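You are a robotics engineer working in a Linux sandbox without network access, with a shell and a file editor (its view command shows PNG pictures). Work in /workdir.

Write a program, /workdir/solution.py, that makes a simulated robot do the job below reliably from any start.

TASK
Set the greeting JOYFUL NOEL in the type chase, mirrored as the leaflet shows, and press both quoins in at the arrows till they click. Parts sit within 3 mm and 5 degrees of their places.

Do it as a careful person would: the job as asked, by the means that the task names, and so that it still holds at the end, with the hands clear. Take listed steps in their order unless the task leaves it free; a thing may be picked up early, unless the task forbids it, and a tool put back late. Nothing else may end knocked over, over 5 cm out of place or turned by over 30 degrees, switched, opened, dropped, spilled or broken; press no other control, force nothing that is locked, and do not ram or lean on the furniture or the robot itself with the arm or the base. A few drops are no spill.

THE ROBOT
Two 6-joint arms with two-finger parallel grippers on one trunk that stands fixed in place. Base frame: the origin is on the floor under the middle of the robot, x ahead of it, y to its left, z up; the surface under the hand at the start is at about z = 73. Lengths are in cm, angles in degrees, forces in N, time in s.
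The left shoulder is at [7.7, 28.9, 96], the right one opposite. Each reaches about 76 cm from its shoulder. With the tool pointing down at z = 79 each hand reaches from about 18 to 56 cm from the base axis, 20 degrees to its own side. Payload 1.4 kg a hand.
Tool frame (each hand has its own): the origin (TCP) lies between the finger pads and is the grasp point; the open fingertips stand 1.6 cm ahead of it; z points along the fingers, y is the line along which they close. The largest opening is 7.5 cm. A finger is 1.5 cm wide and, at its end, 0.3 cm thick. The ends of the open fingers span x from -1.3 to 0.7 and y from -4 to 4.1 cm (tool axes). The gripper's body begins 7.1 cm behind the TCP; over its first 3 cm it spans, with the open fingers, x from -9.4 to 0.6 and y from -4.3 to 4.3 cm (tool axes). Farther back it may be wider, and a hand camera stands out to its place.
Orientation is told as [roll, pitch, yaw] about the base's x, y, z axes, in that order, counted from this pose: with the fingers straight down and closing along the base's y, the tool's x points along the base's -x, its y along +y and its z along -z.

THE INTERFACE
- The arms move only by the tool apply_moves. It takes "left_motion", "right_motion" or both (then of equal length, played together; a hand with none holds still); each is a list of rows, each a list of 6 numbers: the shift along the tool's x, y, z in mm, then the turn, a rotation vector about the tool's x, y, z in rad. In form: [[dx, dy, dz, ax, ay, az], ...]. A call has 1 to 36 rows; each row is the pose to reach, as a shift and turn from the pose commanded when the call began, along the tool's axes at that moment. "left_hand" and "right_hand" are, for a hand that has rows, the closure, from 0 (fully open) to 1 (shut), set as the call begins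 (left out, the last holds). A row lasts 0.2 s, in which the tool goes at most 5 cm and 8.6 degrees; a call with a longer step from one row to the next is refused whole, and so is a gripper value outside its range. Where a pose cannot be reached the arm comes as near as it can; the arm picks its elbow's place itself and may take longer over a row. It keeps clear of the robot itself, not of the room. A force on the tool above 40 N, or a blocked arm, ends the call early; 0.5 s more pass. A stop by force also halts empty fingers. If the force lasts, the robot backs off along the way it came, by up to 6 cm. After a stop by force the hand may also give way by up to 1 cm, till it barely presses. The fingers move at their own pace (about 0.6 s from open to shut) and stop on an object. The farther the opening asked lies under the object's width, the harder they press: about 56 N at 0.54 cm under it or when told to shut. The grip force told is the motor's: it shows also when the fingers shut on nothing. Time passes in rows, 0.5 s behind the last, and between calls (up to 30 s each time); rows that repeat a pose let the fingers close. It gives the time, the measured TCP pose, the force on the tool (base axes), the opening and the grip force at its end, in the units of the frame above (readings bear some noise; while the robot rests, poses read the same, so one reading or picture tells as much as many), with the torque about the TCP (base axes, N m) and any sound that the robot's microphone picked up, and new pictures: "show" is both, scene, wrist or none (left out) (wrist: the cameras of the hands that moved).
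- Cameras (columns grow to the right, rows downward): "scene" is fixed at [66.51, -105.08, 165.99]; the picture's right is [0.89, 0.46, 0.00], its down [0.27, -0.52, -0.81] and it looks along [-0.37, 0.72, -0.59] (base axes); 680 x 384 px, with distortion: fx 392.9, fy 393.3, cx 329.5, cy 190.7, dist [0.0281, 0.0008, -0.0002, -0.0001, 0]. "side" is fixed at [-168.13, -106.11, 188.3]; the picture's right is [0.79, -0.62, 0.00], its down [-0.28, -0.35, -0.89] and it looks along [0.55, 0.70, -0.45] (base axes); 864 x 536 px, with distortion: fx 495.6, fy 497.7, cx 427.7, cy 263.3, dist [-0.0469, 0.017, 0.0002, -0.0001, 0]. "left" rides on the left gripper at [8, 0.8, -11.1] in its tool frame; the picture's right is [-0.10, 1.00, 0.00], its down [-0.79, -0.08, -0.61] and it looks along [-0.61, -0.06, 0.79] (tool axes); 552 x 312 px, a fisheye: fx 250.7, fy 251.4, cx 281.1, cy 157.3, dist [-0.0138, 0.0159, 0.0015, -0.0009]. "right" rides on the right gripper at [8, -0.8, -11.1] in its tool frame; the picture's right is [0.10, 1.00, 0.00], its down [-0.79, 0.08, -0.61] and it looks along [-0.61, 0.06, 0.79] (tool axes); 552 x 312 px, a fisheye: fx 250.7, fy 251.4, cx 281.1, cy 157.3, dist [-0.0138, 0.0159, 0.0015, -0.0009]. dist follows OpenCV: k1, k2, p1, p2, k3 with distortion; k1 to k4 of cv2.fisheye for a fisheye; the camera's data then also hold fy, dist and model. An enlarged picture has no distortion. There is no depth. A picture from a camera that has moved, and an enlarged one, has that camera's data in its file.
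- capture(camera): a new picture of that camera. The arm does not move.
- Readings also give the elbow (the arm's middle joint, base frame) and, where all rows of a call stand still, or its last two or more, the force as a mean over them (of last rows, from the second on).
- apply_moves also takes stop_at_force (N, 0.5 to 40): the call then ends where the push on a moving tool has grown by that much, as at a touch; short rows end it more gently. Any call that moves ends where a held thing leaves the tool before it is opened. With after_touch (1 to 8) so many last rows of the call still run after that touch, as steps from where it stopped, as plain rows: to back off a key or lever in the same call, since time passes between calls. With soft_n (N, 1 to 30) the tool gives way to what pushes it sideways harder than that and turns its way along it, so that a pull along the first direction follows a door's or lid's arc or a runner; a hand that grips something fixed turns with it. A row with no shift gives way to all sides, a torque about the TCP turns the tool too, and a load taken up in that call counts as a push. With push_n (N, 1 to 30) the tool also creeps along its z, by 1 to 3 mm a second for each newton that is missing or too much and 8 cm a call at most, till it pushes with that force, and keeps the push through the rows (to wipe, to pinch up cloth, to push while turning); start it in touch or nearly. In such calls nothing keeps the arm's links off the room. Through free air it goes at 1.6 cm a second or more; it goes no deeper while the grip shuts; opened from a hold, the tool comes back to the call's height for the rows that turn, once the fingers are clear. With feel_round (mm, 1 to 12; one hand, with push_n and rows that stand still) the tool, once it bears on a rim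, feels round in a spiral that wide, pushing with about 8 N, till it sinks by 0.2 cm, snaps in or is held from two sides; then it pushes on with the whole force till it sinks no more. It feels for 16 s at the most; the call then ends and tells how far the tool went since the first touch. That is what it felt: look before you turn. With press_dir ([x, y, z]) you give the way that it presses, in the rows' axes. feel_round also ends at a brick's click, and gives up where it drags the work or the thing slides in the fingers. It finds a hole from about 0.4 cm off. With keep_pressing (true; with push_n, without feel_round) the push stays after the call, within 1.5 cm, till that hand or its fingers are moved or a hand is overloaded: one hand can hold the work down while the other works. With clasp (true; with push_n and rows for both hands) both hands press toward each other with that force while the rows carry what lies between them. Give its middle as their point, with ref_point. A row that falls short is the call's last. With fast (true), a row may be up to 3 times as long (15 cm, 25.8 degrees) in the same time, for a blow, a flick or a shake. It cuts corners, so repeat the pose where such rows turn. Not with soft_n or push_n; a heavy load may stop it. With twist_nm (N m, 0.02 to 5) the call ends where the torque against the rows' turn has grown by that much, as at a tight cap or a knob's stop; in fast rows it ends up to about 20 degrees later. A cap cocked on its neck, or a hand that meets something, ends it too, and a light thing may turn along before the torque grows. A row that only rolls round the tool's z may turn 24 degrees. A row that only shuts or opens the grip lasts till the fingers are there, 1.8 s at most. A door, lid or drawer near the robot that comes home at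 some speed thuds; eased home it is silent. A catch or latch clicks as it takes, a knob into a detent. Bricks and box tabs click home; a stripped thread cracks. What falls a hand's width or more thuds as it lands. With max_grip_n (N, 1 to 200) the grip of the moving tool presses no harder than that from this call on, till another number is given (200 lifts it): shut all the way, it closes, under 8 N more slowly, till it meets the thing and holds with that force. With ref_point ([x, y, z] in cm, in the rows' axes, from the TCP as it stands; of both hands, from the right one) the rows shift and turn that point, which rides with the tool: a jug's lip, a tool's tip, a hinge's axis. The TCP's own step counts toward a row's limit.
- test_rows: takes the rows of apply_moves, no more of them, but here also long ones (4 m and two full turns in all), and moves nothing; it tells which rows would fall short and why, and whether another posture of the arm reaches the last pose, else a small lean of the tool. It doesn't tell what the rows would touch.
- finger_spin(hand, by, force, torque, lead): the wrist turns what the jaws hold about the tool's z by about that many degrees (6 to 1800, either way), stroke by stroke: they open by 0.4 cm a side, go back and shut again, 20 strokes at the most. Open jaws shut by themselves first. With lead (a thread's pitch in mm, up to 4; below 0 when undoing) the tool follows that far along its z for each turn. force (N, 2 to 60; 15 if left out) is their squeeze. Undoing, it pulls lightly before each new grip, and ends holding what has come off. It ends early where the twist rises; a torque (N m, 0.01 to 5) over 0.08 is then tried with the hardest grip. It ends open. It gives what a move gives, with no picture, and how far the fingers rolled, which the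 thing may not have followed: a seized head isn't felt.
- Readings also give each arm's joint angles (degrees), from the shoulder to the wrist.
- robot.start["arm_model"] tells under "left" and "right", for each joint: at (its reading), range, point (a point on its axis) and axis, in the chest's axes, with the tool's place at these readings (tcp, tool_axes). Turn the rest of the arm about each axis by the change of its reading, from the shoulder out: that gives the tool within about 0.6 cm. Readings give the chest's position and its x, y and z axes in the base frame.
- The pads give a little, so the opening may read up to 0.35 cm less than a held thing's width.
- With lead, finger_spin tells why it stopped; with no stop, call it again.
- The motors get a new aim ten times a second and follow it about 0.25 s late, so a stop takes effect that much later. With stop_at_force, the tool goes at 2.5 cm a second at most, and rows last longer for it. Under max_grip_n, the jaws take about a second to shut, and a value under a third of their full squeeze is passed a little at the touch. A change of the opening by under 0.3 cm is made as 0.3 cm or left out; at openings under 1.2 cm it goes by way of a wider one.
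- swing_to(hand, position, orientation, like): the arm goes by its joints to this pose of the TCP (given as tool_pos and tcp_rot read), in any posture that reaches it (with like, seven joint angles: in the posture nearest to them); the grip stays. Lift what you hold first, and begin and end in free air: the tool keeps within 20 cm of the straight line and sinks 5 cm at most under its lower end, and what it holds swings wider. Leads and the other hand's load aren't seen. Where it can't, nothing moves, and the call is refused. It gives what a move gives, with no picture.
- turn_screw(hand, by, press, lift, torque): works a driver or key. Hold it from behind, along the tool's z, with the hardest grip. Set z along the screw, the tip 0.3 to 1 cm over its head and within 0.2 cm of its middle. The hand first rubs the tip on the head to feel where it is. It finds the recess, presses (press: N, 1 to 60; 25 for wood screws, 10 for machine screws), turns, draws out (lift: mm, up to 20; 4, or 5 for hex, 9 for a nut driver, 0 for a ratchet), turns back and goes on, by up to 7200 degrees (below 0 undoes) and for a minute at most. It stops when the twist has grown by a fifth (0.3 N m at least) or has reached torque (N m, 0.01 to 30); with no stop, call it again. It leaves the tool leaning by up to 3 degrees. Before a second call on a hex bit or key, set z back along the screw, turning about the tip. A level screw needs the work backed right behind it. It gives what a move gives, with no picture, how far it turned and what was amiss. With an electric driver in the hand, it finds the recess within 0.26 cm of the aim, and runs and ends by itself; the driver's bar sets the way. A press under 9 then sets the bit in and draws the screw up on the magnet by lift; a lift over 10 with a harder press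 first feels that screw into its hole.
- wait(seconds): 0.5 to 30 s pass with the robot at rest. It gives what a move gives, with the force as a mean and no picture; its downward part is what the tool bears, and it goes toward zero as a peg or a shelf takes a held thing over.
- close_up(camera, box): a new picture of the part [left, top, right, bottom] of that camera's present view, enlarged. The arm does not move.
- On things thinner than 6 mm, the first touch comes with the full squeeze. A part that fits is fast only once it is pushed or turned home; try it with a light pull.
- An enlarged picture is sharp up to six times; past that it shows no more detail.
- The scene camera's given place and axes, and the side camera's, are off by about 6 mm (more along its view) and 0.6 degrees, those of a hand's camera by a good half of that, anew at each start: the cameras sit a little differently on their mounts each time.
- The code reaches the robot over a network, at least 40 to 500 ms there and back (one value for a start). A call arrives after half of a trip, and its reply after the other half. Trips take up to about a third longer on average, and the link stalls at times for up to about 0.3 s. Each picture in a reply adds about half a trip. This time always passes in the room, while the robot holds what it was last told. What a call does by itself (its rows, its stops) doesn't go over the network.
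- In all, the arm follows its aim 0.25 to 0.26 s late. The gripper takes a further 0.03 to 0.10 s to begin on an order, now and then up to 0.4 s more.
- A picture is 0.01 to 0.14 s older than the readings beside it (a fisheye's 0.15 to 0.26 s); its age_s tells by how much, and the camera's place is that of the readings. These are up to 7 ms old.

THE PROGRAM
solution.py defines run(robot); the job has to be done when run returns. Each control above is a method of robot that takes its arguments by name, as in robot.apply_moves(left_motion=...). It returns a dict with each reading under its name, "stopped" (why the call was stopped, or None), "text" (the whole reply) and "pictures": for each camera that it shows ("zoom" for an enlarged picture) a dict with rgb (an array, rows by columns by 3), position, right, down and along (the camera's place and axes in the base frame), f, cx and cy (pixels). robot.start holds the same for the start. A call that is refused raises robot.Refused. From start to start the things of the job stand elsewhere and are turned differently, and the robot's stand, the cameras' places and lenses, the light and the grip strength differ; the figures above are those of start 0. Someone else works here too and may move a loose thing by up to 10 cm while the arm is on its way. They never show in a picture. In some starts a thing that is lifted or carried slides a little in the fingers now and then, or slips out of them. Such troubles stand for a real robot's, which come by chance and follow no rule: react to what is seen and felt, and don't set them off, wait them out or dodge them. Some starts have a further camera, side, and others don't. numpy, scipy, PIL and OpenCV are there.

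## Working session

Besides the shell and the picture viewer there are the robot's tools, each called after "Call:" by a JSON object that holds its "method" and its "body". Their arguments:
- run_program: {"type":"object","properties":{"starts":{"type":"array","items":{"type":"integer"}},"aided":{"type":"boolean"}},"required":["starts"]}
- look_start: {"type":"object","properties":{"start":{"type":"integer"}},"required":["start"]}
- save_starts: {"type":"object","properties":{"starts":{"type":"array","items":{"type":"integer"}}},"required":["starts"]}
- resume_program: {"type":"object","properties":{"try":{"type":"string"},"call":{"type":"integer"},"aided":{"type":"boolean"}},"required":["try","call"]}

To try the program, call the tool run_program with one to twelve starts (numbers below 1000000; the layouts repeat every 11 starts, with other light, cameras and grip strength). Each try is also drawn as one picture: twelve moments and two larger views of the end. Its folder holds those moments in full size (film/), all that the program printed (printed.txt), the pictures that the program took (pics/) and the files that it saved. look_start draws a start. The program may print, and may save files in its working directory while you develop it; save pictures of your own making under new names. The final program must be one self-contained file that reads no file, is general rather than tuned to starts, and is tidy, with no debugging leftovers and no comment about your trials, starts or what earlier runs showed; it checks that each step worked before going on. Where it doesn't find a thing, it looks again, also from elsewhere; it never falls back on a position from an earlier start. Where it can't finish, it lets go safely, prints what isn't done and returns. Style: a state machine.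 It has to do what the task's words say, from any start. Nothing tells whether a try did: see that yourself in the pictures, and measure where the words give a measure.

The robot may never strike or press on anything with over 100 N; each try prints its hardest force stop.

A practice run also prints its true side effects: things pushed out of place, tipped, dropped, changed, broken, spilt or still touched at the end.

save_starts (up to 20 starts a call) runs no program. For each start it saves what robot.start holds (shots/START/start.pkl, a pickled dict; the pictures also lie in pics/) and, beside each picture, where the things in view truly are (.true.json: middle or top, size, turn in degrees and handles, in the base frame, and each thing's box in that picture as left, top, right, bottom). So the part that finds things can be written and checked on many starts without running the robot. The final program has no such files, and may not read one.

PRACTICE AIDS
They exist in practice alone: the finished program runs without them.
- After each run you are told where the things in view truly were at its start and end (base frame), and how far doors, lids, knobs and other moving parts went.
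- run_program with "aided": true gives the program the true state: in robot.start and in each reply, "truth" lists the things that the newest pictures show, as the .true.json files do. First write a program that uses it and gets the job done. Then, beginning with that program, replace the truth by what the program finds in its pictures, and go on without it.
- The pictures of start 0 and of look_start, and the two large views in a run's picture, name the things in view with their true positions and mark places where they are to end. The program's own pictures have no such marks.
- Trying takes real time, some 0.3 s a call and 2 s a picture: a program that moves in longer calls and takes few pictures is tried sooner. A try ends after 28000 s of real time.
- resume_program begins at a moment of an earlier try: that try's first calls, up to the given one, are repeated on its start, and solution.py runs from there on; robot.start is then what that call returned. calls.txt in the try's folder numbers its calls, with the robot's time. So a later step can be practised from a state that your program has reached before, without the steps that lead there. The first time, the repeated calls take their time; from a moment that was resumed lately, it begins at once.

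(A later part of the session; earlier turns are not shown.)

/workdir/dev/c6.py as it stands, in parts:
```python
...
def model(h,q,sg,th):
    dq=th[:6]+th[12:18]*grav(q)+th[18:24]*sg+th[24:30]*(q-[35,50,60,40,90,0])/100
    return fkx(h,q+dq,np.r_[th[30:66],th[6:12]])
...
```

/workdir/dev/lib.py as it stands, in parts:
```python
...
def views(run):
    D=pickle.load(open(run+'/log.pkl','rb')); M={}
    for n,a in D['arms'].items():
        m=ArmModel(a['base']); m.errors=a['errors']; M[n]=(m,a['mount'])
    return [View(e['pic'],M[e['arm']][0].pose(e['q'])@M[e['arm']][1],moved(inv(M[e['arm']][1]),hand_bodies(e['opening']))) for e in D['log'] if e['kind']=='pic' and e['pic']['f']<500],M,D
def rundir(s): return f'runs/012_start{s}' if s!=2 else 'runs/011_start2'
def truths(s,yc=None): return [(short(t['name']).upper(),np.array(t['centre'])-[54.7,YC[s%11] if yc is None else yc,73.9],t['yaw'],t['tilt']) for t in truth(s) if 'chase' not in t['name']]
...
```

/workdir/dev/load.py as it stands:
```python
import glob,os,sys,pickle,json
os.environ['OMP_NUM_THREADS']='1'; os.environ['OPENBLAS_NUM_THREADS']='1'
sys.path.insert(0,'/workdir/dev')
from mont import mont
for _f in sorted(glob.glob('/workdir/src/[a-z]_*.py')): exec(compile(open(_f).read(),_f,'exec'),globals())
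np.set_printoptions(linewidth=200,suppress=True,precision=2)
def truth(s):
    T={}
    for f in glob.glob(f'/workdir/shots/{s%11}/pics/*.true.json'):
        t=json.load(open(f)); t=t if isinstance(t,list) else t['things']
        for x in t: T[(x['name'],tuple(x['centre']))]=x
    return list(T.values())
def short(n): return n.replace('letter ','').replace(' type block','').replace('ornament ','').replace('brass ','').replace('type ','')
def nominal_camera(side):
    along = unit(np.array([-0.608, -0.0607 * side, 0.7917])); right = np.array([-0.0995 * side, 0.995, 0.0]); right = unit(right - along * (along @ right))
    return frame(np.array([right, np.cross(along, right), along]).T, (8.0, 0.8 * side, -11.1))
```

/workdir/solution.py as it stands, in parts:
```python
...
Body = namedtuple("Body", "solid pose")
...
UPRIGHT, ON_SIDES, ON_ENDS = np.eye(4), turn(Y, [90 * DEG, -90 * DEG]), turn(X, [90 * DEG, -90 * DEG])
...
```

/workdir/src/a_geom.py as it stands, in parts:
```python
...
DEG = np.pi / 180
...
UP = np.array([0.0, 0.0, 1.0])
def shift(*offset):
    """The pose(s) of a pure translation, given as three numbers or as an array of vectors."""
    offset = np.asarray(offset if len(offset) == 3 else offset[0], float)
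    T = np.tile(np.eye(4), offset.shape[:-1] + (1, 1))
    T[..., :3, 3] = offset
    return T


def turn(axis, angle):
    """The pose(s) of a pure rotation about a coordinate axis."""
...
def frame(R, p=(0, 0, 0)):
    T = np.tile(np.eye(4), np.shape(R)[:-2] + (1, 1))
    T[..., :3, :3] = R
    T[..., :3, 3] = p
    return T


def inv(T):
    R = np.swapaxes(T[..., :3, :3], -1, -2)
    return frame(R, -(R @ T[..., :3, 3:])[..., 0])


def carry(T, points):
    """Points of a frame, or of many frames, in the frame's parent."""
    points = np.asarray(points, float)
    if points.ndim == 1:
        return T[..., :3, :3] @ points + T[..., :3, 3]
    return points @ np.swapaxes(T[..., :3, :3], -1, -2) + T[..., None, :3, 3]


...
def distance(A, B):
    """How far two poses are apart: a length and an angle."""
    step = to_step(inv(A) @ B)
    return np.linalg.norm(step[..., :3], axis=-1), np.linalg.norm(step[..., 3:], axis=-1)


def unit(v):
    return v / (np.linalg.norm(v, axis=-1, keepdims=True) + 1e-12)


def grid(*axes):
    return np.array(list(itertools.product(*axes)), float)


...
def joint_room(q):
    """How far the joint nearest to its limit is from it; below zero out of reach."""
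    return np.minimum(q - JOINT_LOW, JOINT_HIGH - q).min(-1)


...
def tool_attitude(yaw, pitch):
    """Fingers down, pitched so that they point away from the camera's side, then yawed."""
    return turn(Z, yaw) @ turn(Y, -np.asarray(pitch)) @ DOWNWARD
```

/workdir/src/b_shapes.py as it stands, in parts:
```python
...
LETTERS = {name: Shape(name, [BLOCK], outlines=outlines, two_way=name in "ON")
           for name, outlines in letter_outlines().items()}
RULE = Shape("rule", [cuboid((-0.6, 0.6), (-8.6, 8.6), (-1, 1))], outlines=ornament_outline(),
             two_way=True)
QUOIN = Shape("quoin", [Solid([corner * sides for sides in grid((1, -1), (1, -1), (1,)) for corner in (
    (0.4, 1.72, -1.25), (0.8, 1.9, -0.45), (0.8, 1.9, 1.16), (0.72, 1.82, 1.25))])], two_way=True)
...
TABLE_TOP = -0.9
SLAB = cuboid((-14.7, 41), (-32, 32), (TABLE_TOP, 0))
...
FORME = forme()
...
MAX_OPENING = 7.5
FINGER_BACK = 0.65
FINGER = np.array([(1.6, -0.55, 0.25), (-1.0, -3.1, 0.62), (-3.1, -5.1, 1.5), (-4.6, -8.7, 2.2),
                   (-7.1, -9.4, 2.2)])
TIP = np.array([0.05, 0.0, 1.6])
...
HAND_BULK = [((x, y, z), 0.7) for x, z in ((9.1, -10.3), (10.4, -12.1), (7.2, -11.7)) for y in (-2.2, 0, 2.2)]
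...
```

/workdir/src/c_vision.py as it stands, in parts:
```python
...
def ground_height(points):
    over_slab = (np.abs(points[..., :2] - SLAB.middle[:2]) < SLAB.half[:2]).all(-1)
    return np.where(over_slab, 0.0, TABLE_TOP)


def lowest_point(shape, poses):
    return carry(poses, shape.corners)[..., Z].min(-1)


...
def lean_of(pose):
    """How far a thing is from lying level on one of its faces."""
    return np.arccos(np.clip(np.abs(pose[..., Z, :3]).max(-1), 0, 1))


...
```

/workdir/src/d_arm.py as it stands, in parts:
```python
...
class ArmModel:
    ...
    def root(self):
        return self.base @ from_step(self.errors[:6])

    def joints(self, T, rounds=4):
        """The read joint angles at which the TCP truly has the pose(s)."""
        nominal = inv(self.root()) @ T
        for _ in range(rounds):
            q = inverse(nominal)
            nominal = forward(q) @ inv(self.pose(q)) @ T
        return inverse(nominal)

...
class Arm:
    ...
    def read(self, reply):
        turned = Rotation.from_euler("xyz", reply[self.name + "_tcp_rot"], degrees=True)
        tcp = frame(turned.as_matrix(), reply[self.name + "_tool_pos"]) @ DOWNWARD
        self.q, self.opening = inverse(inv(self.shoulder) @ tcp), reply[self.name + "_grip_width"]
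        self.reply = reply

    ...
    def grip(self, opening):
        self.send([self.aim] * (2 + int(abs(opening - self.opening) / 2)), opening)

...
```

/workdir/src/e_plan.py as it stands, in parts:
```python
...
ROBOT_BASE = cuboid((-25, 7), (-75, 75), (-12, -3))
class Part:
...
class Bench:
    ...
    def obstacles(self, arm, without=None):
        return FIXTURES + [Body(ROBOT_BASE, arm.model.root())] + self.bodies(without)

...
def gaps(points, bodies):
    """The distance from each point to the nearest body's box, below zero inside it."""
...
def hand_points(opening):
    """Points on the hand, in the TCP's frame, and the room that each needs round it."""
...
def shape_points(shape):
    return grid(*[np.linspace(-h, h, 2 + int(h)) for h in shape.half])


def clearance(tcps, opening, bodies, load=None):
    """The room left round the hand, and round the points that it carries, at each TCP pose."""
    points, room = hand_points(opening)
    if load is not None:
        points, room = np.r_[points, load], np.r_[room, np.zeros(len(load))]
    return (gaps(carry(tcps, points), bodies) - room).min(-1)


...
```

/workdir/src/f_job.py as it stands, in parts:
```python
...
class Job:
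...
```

View /workdir/dev/m.png

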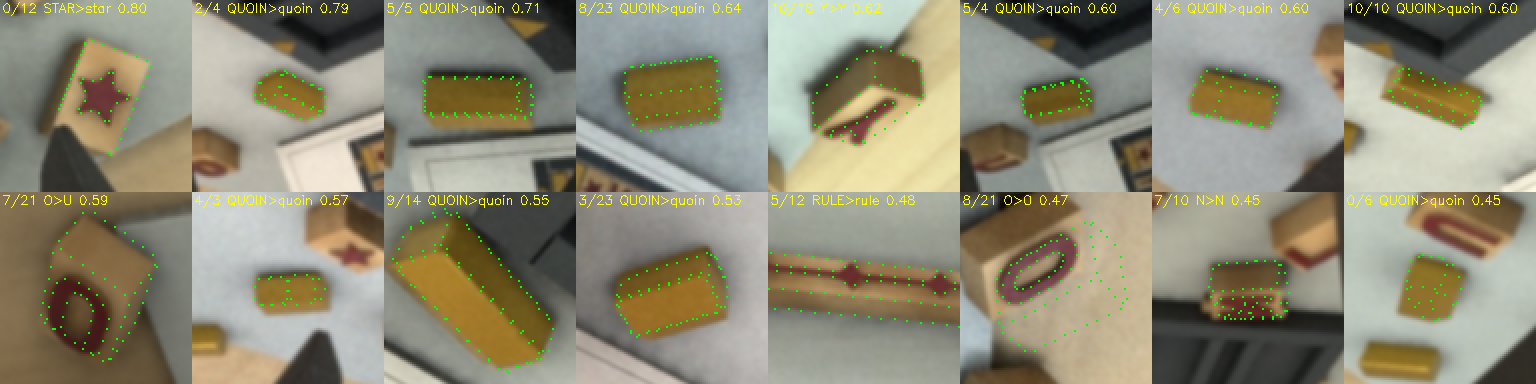

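```bash
cd /workdir; cat > src/e_regrasp.py <<'E'

# ------------------------------------------------------------------------------------ planning

HOVER = 4.5
FINGER_GAP = 0.87        # left between a block and its neighbour for the finger that sets it
RELEASE = 0.5            # how much wider than a part the fingers open in the chase
PITCH_STEP = 5 * DEG
RESTS = np.array([UPRIGHT, *ON_SIDES])
SPOTS = grid((-21.5, -26), np.arange(-28, 29, 8), (TABLE_TOP,))
Pick = namedtuple("Pick", "cost arm part grip hold opening")
Drop = namedtuple("Drop", "cost pose into_slot")


def penalty(room, ample, weight):
    """A cost that grows as the room falls under what is ample, and forbids where there is none."""
    return np.where(room < 0, np.inf, weight * np.maximum(1 - room / ample, 0))


def reach_cost(arm, tcps, slack=0.0):
    qs = arm.model.joints(np.stack([tcps, shift(0, 0, HOVER) @ tcps]), rounds=2)
    return penalty(joint_room(qs).min(0) + slack, 12 * DEG, 0.3)


def cheapest(costs, extra, batch=100):
    """The least cost and its index, where the extra cost is worked out only as far as needed."""
    order, best = np.argsort(costs, axis=None), (np.inf, None)
    for first in range(0, min(np.isfinite(costs).sum(), 60 * batch), batch):
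        index = np.unravel_index(order[first:first + batch], costs.shape)
        if costs[index][0] >= best[0]:
            break
        total = costs[index] + extra(index)
        if total.min() < best[0]:
            best = total.min(), tuple(i[total.argmin()] for i in index)
    return best


def grip_width(shape, grip):
    return 2 * shape.half[np.abs(grip[..., :3, Y]).argmax(-1)]


def tilt_costs(shape):
    """The steps of pitch by which a part may be let go askew, to fall flat, and their costs."""
    return {k: 0.25 * abs(k) for k in ((-1, 0, 1) if shape is QUOIN else (0,) if shape is RULE else range(-2, 3))}


class Grips:
    """The ways to hold a shape, indexed by closing direction, pitch and place of the fingertips,
    and the poses in which it can be set down on the table, indexed by face, spot and direction."""

    def __init__(self, shape, arms):
        yaws = np.array((90, 270) if shape is RULE else (0, 90, 180, 270)) * DEG
        attitudes = tool_attitude(yaws[:, None], np.arange(-np.pi, np.pi, PITCH_STEP))
        along, aside, depth = grid((0, -2.5, 2.5, -5, 5) if shape is RULE else (0,),
                                   (0,) if shape is RULE else (0.2, 0.7, -0.3),
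                                   (0.6, 0.3, 0.0, -0.3, -0.6)).T
        self.poses = (shift(np.outer(along, (0, 1, 0))) @ attitudes[:, :, None]
                      @ shift(np.c_[aside, 0 * depth, depth] - TIP))
        self.widths = grip_width(shape, attitudes[:, 0])
        self.costs = np.array([self.hold_cost(shape, p, w) for p, w in zip(self.poses, self.widths)])
        rests = shift(-np.outer(lowest_point(shape, RESTS), UP)) @ RESTS
        self.rests = (shift(SPOTS)[:, None] @ turn(Z, np.arange(0, 360, 15) * DEG) @ rests[:, None, None])
        self.rests = self.rests.reshape(len(rests), -1, 4, 4)
        self.ground = np.array([[self.ground_cost(rest @ p, w) for p, w in zip(self.poses, self.widths)]
                                for rest in rests])
        self.reach = np.array([self.reach_table(arm, attitudes @ shift(-TIP)) for arm in arms])

    @staticmethod
    def hold_cost(shape, poses, width):
        cell = 0.15
        pad = grid(np.arange(FINGER_BACK - cell / 2, -3, -cell), (width / 2 - 0.02,),
                   np.arange(TIP[Z] - cell / 2, -1, -cell))
        pad = carry(poses, pad[pad[:, X] > np.interp(-pad[:, Z], -FINGER[:, 0], FINGER[:, 1])])
        touching = (pad @ shape.solids[0].normals.T < shape.solids[0].offsets).all(-1)
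        middle = (pad * touching[..., None]).sum(-2) / np.maximum(touching.sum(-1), 1)[..., None]
        lever = np.sqrt(np.maximum((middle ** 2).sum(-1) - width ** 2 / 4, 0))
        bulk = gaps(carry(poses, np.array([p for p, _ in HAND_BULK])), [Body(shape.hull, np.eye(4))])
        return (penalty(touching.sum(-1) * cell ** 2 - 0.7, 1.6, 0.8) + 0.1 * lever
                + penalty(bulk.min(-1) - 0.7, 1, 0))

    @staticmethod
    def ground_cost(tcps, width):
        points, room = hand_points(width + 1.5)
        return penalty((carry(tcps, points)[..., Z] - room).min(-1) - 0.05, 0.4, 0.4)

    def reach_table(self, arm, attitudes):
        table = np.full(self.rests.shape[:2] + attitudes.shape[:2], np.inf)
        corners = np.array([(9.1, 0, -10.3), (-9.4, -4.5, -7.1), (-9.4, 4.5, -7.1), (-4.4, 0, -22)])
        for face, rests in enumerate(self.rests):
            usable = np.isfinite(self.ground[face]).any(-1)
            tcps = rests[:, None] @ attitudes[usable]
            room = gaps(carry(tcps, corners), [Body(SLAB, np.eye(4)), Body(ROBOT_BASE, arm.model.root())])
            table[face][:, usable] = reach_cost(arm, tcps) + penalty(room.min(-1) - 1, 2, 0.2)
        return table


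class Planner:
    """Finds the cheapest chain of picks, with stops on the table between, that ends in a slot.
    A pick costs 1; tight joints, little room and weak holds cost extra."""

    def __init__(self, arms, bench):
        self.arms, self.bench, self.tables = arms, bench, {}
        self.slot = self.grips = self.rest_values = self.hold_values = None

    def slot_poses(self):
        """The poses in which the part may be let go in the chase, and their costs."""
        shape, pose = self.slot.shape, self.slot.pose
        gap = FINGER_GAP if shape.name in LETTERS else 0.0
        heights = np.array((0.4, 0.7) if shape is QUOIN else (0.0, 0.25, 0.5))
        spins = turn(Z, np.array((0, np.pi) if shape.two_way else (0,)))
        poses = shift(np.outer(heights, UP) - (0, gap, 0))[:, None] @ pose @ spins
        return poses.reshape(-1, 4, 4), np.repeat(0.5 * (heights - heights[0]), len(spins))

    def slot_costs(self, arm, grips, slack=0.0):
        """For each grip the cost of setting the part in the chase in each of the slot's poses."""
        poses, costs = self.slot_poses()
        tcps = poses @ grips[:, None]
        steep = np.arccos(-tcps[..., Z, Z].clip(-1, 1))
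        costs = costs + reach_cost(arm, tcps, 15 * DEG * slack) + np.maximum(steep - 30 * DEG, 0)
        widths = np.broadcast_to(grip_width(self.slot.shape, grips)[:, None], costs.shape)
        for width in np.unique(widths):
            some = np.isfinite(costs) & (widths == width)
            room = clearance(tcps[some], width + RELEASE, self.bench.obstacles(arm))
            costs[some] += penalty(room + slack, 0.15 + slack, 0.2)
        return costs

    def aim(self, slot, part=None):
        """Works out what is still to pay from each hold, and from each pose on the table."""
        self.slot, solid = slot, slot.shape.solids[0]
        if solid not in self.tables:
            self.tables[solid] = Grips(slot.shape, self.arms)
        grips = self.grips = self.tables[solid]
        direct = np.full((len(self.arms),) + grips.costs.shape, np.inf)
        for costs, arm in zip(direct, self.arms):
            some = np.isfinite(grips.costs) & (grips.poses[..., Z, Z] < -0.4)
            costs[some] = self.slot_costs(arm, grips.poses[some]).min(-1)
        spine = np.outer(np.linspace(-1, 1, 5), (0, slot.shape.half[Y], 0))
        others = [Body(SLAB, shift(3, 0, 0))] + self.bench.bodies(part)
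        crowded = penalty(gaps(carry(grips.rests, spine), others).min(-1) - 5.5, 5, 0.4)
        self.hold_values = direct
        for _ in range(3):
            picks = (grips.ground + grips.costs + self.hold_values[:, None]).min(-1)
            self.rest_values = 1 + crowded + (grips.reach + picks[:, :, None]).min((0, 3, 4))
            drops = (grips.reach + self.rest_values[..., None, None]).min(2)
            drops = (drops[..., None] + grips.ground).min(1)
            self.hold_values = np.min([direct] + [np.roll(drops, k, 2) + cost
                                                  for k, cost in tilt_costs(slot.shape).items()], 0)

    def best_pick(self, part):
        """The best pick of a part. The fingers may meet it askew, and turn it square as they shut."""
        grips, best = self.grips, Pick(np.inf, None, part, None, None, None)
        rolls, yaws = grid((0, -10, 10, -20, 20), (0, -12, 12, -24, 24)).T * DEG
        pose = levelled(part.shape, part.pose)
        for arm, values in zip(self.arms, self.hold_values):
            some = np.isfinite(values + grips.costs) & ((pose @ grips.poses)[..., Z, Z] < -0.1)
            holds = grips.poses[some]
            tcps = (pose @ holds)[:, None]
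            pivots = frame(np.eye(3), 0) @ shift(carry(tcps, TIP))
            level = np.cross(tcps[..., :3, Y], UP)
            skews = Rotation.from_rotvec((unit(level) * rolls[:, None] + UP * yaws[:, None]).reshape(-1, 3))
            tcps = pivots @ frame(skews.as_matrix()).reshape(len(holds), -1, 4, 4) @ inv(pivots) @ tcps
            costs = 1 + (values + grips.costs)[some][:, None] + 6 * np.abs(rolls) + 3 * np.abs(yaws)
            costs += reach_cost(arm, tcps)
            widths = grip_width(part.shape, holds)

            def room_costs(index):
                return self.opening_costs(arm, part, pose, tcps[index], widths[index[0]])

            cost, index = cheapest(costs, lambda index: room_costs(index)[0].min(0))
            if cost < best.cost:
                room, openings = room_costs(tuple(np.array(index)[:, None]))
                best = Pick(cost, arm, part, inv(pose) @ tcps[index], holds[index[0]],
                            openings[room.argmin(), 0])
        return best

    def opening_costs(self, arm, part, pose, tcps, widths):
        """For a few openings, the cost of the room round the fingers as they come down."""
        openings = np.minimum(widths + np.array([1.2, 2.2, 3.4])[:, None], MAX_OPENING)
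        costs = np.zeros(openings.shape)
        way = shift(approach(tcps) * np.array([0, 1.5])[:, None, None]) @ tcps
        for opening in np.unique(openings):
            some, which = np.nonzero(openings == opening)
            around = clearance(way[:, which], opening, self.bench.obstacles(arm, part)).min(0)
            astride = clearance(way[:, which], opening, [Body(part.shape.solids[0], pose)]).min(0)
            costs[some, which] = penalty(around, 0.45, 0.5) + penalty(astride - 0.2, 0.65, 0.3)
        return costs, openings

    def best_drop(self, arm, hold):
        """Where to put the part that the arm holds with this TCP pose in the part's frame."""
        shape, costs = self.slot.shape, self.slot_costs(arm, hold[None], slack=0.15)[0]
        if np.isfinite(costs.min()):
            return Drop(costs.min(), self.slot_poses()[0][costs.argmin()], True)
        steps, extra = zip(*tilt_costs(shape).items())
        tilts = frame(Rotation.from_rotvec(np.outer(steps, hold[:3, Y]) * PITCH_STEP).as_matrix())
        poses = self.grips.rests[:, :, None] @ tilts
        poses = shift((TABLE_TOP - lowest_point(shape, poses))[..., None] * UP) @ poses
        costs = self.rest_values[..., None] + extra + reach_cost(arm, poses @ hold, 2 * DEG)
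        opening, bodies = grip_width(shape, hold) + 1.5, self.bench.obstacles(arm)
        cost, index = cheapest(costs, lambda index: penalty(
            clearance(poses[index] @ hold, opening, bodies) + 0.25, 0.65, 0.6))
        return Drop(cost, None if index is None else poses[index], False)


def approach(tcps):
    """The way, square to the closing direction and as upright as may be, by which a hand leaves."""
    closing = tcps[..., :3, Y]
    return unit(UP - closing * closing[..., Z:])


def levelled(shape, pose):
    """A measured pose, set on the ground; a nearly level one is made level."""
    if lean_of(pose) < (2 if shape is RULE else 5) * DEG:
        axis = pose[:3, np.abs(pose[Z, :3]).argmax()]
        pose = frame(Rotation.from_rotvec(np.cross(axis * np.sign(axis[Z]), UP)).as_matrix()
                     @ pose[:3, :3], pose[:3, 3])
    points = carry(pose, shape_points(shape))
    sunk = (ground_height(points) - points[:, Z]).max()
    return shift(0, 0, sunk if abs(sunk) < 0.6 and lean_of(pose) < DEG else 0) @ pose
E
sed -i 's/pivots = frame(np.eye(3), 0) @ shift/pivots = shift/' src/e_regrasp.py
mv src/e_plan.py src/e_bench.py; mv src/f_job.py src/g_job.py; mv src/e_regrasp.py src/f_plan.py
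cat > dev/p1.py <<'E'
exec(open('/workdir/dev/lib.py').read())
from multiprocessing import Pool
S={'rule':RULE,'quoin':QUOIN,**LETTERS}
def world(s):
    V,M,D=views(rundir(s))
    class R: start=pickle.load(open(f'/workdir/shots/{s}/start.pkl','rb'))
    j=Job(R)
    for a in j.arms: a.model,a.mount=M[a.name]
    A=[d for d in pickle.load(open('dev/ev2.pkl','rb')) if d['s']==s and d['ok']]
    for t in truths(s):
        L=[d for d in A if np.allclose(d['t'][1],t[1])]
        if L: d=max(L,key=lambda d:d['score']*min(d['px'],25)); j.bench.parts.append(Part(S[d['n']],d['pose'],1))
        else: j.bench.parts.append(Part(S[t[0]],shift(t[1])@turn(Z,(t[2] if abs(t[2])<90 else t[2]-180)*DEG)@ON_SIDES[1]@shift(0,0,-.15),1))
    return j
def att(T):
    return '(%.0f,%.0f y%.0f p%.0f r%.0f)'%(*T[:2,3],np.degrees(np.arctan2(-T[0,1],T[1,1])),np.degrees(np.arctan2(-T[2,0],-T[2,2])),np.degrees(np.arcsin(T[2,1])))
def one(s):
    cv2.setNumThreads(1); j=world(s); P=Planner(j.arms,j.bench); out=[]; t0=time.time(); n=0
    for slot in FORME:
        msg=slot.shape.name+':'; P.aim(slot)
        for k in range(4):
            pk=min([P.best_pick(p) for p in j.bench.parts if p.shape is slot.shape and p.slot is None],key=lambda p:p.cost)
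            if not np.isfinite(pk.cost): msg+=' NOPICK'; part=pk.part; break
            part=pk.part; j.bench.parts.remove(part); d=P.best_drop(pk.arm,pk.hold); n+=1
            msg+=' %s%.1f %s%s'%(pk.arm.name[0],pk.cost,att(part.pose@pk.grip),'SKEW' if distance(pk.grip,pk.hold)[1]>.01 else '')
            j.bench.parts.append(part)
            if d.pose is None: msg+=' NODROP'; break
            msg+='>'+att(d.pose@pk.hold)
            if d.into_slot: msg+=' IN h%.2f tip%.2f'%(d.pose[2,3]-slot.pose[2,3],carry(pk.hold,TIP)[2]); break
            ax=d.pose[:3,np.abs(d.pose[2,:3]).argmax()]; part.pose=frame(Rotation.from_rotvec(np.cross(ax*np.sign(ax[2]),UP)*1.004).as_matrix()@d.pose[:3,:3],d.pose[:3,3])
        part.pose=slot.pose; part.slot=slot; out.append(msg)
    return s,n,time.time()-t0,out
if __name__=='__main__':
  for s,n,t,out in Pool(2).map(one,[int(a) for a in sys.argv[2:]] or range(11)):
    print('start',s,n,'picks %.0fs'%t)
    for m in out:
        if sys.argv[1]=='all' or any(k in m for k in sys.argv[1].split(',')): print('  ',m)
E
python dev/p1.py all 2 0
```

```text
start 2 22 picks 37s
   L: l2.3 (-19,1 y-9 p51 r4)>(4,7 y90 p-40 r0) IN h0.50 tip0.22
   U: r2.5 (-6,-14 y34 p5 r-0)>(-26,3 y75 p5 r0) l1.5 (-26,5 y-105 p30 r0)>(2,4 y-0 p30 r0) IN h0.00 tip-0.35
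   F: r2.7 (1,-31 y-110 p-35 r0)>(-26,-20 y-60 p-35 r0) l1.7 (-27,-19 y-60 p35 r0)>(2,1 y-0 p35 r0) IN h0.00 tip-0.16
   Y: l1.8 (-13,10 y-108 p35 r0)>(2,-1 y-0 p35 r0) IN h0.00 tip-0.16
   O: r1.5 (-8,-24 y-50 p30 r2)>(2,-4 y-0 p30 r0) IN h0.00 tip-0.35
   J: l2.5 (-16,15 y31 p6 r-15)>(-26,4 y-135 p-15 r0) r1.5 (-27,3 y45 p30 r0)>(2,-6 y-0 p30 r0) IN h0.00 tip-0.35
   quoin: r4.6 (9,-29 y-65 p53 r-0)>(-25,-5 y120 p50 r0) r2.3 (-27,-3 y120 p-35 r-0)>(4,-9 y90 p55 r0) IN h0.40 tip0.42
   rule: l3.8 (10,13 y-66 p50 r0)SKEW>(0,2 y-90 p50 r0) IN h0.50 tip0.39
   star: l1.1 (-9,23 y-5 p16 r-1)>(-4,7 y-0 p15 r0) IN h0.00 tip-0.34
   L: l2.6 (10,25 y-14 p50 r-0)>(-22,4 y30 p50 r0) l1.3 (-22,4 y-60 p15 r0)>(-4,4 y-0 p15 r0) IN h0.00 tip-0.34
   E: l2.5 (-2,14 y-65 p5 r-0)>(-22,12 y30 p5 r0) l1.4 (-22,13 y-60 p20 r0)>(-5,1 y-0 p20 r0) IN h0.00 tip-0.24
   O: r1.7 (10,-24 y-9 p35 r0)>(-5,-1 y-0 p35 r0) IN h0.00 tip-0.16
   N: l1.3 (-16,30 y-43 p31 r1)>(-5,-4 y-0 p30 r0) IN h0.00 tip-0.35
   star: r1.5 (-17,-12 y-30 p33 r4)>(-4,-6 y-0 p10 r0) IN h0.00 tip-0.33
   quoin: r5.3 (9,-15 y68 p51 r0)SKEW>(-26,-13 y105 p50 r0) r2.2 (-26,-11 y105 p-35 r-0)>(-4,-9 y90 p55 r0) IN h0.40 tip0.42
start 0 16 picks 35s
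   L: r1.6 (-10,-23 y90 p37 r0)>(3,7 y-0 p35 r0) IN h0.00 tip-0.07
   U: r1.5 (-4,-16 y35 p28 r-0)>(2,4 y-0 p30 r0) IN h0.00 tip-0.35
   F: r2.5 (-16,-16 y-37 p48 r11)SKEW>(3,1 y-0 p30 r0) IN h0.00 tip-0.11
   Y: r1.5 (-10,20 y78 p30 r-0)>(2,-1 y-0 p30 r0) IN h0.00 tip-0.35
   O: r2.7 (11,-2 y59 p50 r-1)SKEW>(2,-4 y-0 p50 r0) IN h0.00 tip0.04
   J: l2.7 (1,20 y-75 p20 r0)>(-26,-3 y-75 p20 r0) r1.4 (-26,-5 y105 p20 r0)>(3,-6 y-0 p20 r0) IN h0.00 tip-0.24
   quoin: r2.1 (3,-22 y52 p49 r0)>(4,-9 y-90 p-40 r0) IN h0.40 tip0.36
   rule: l2.4 (1,32 y-22 p56 r-0)>(0,2 y-90 p55 r0) IN h0.50 tip0.34
   star: r1.2 (-13,2 y-48 p20 r-0)>(-4,7 y-0 p20 r0) IN h0.00 tip-0.35
   L: l2.1 (10,23 y4 p35 r0)>(-4,5 y-90 p35 r0) IN h0.50 tip0.17
   E: r1.9 (-11,8 y-60 p11 r-1)>(-4,1 y90 p10 r0) IN h0.25 tip0.26
   O: l3.6 (10,9 y-17 p45 r-0)SKEW>(-4,-0 y-90 p45 r0) IN h0.50 tip0.42
   N: r1.2 (-16,15 y7 p27 r-5)>(-4,-4 y-0 p5 r0) IN h0.00 tip-0.32
   star: r1.6 (8,-14 y-31 p30 r0)>(-5,-6 y-0 p30 r0) IN h0.00 tip-0.35
   quoin: r2.1 (9,-26 y-21 p50 r0)>(-4,-9 y-90 p-40 r0) IN h0.40 tip0.36
```

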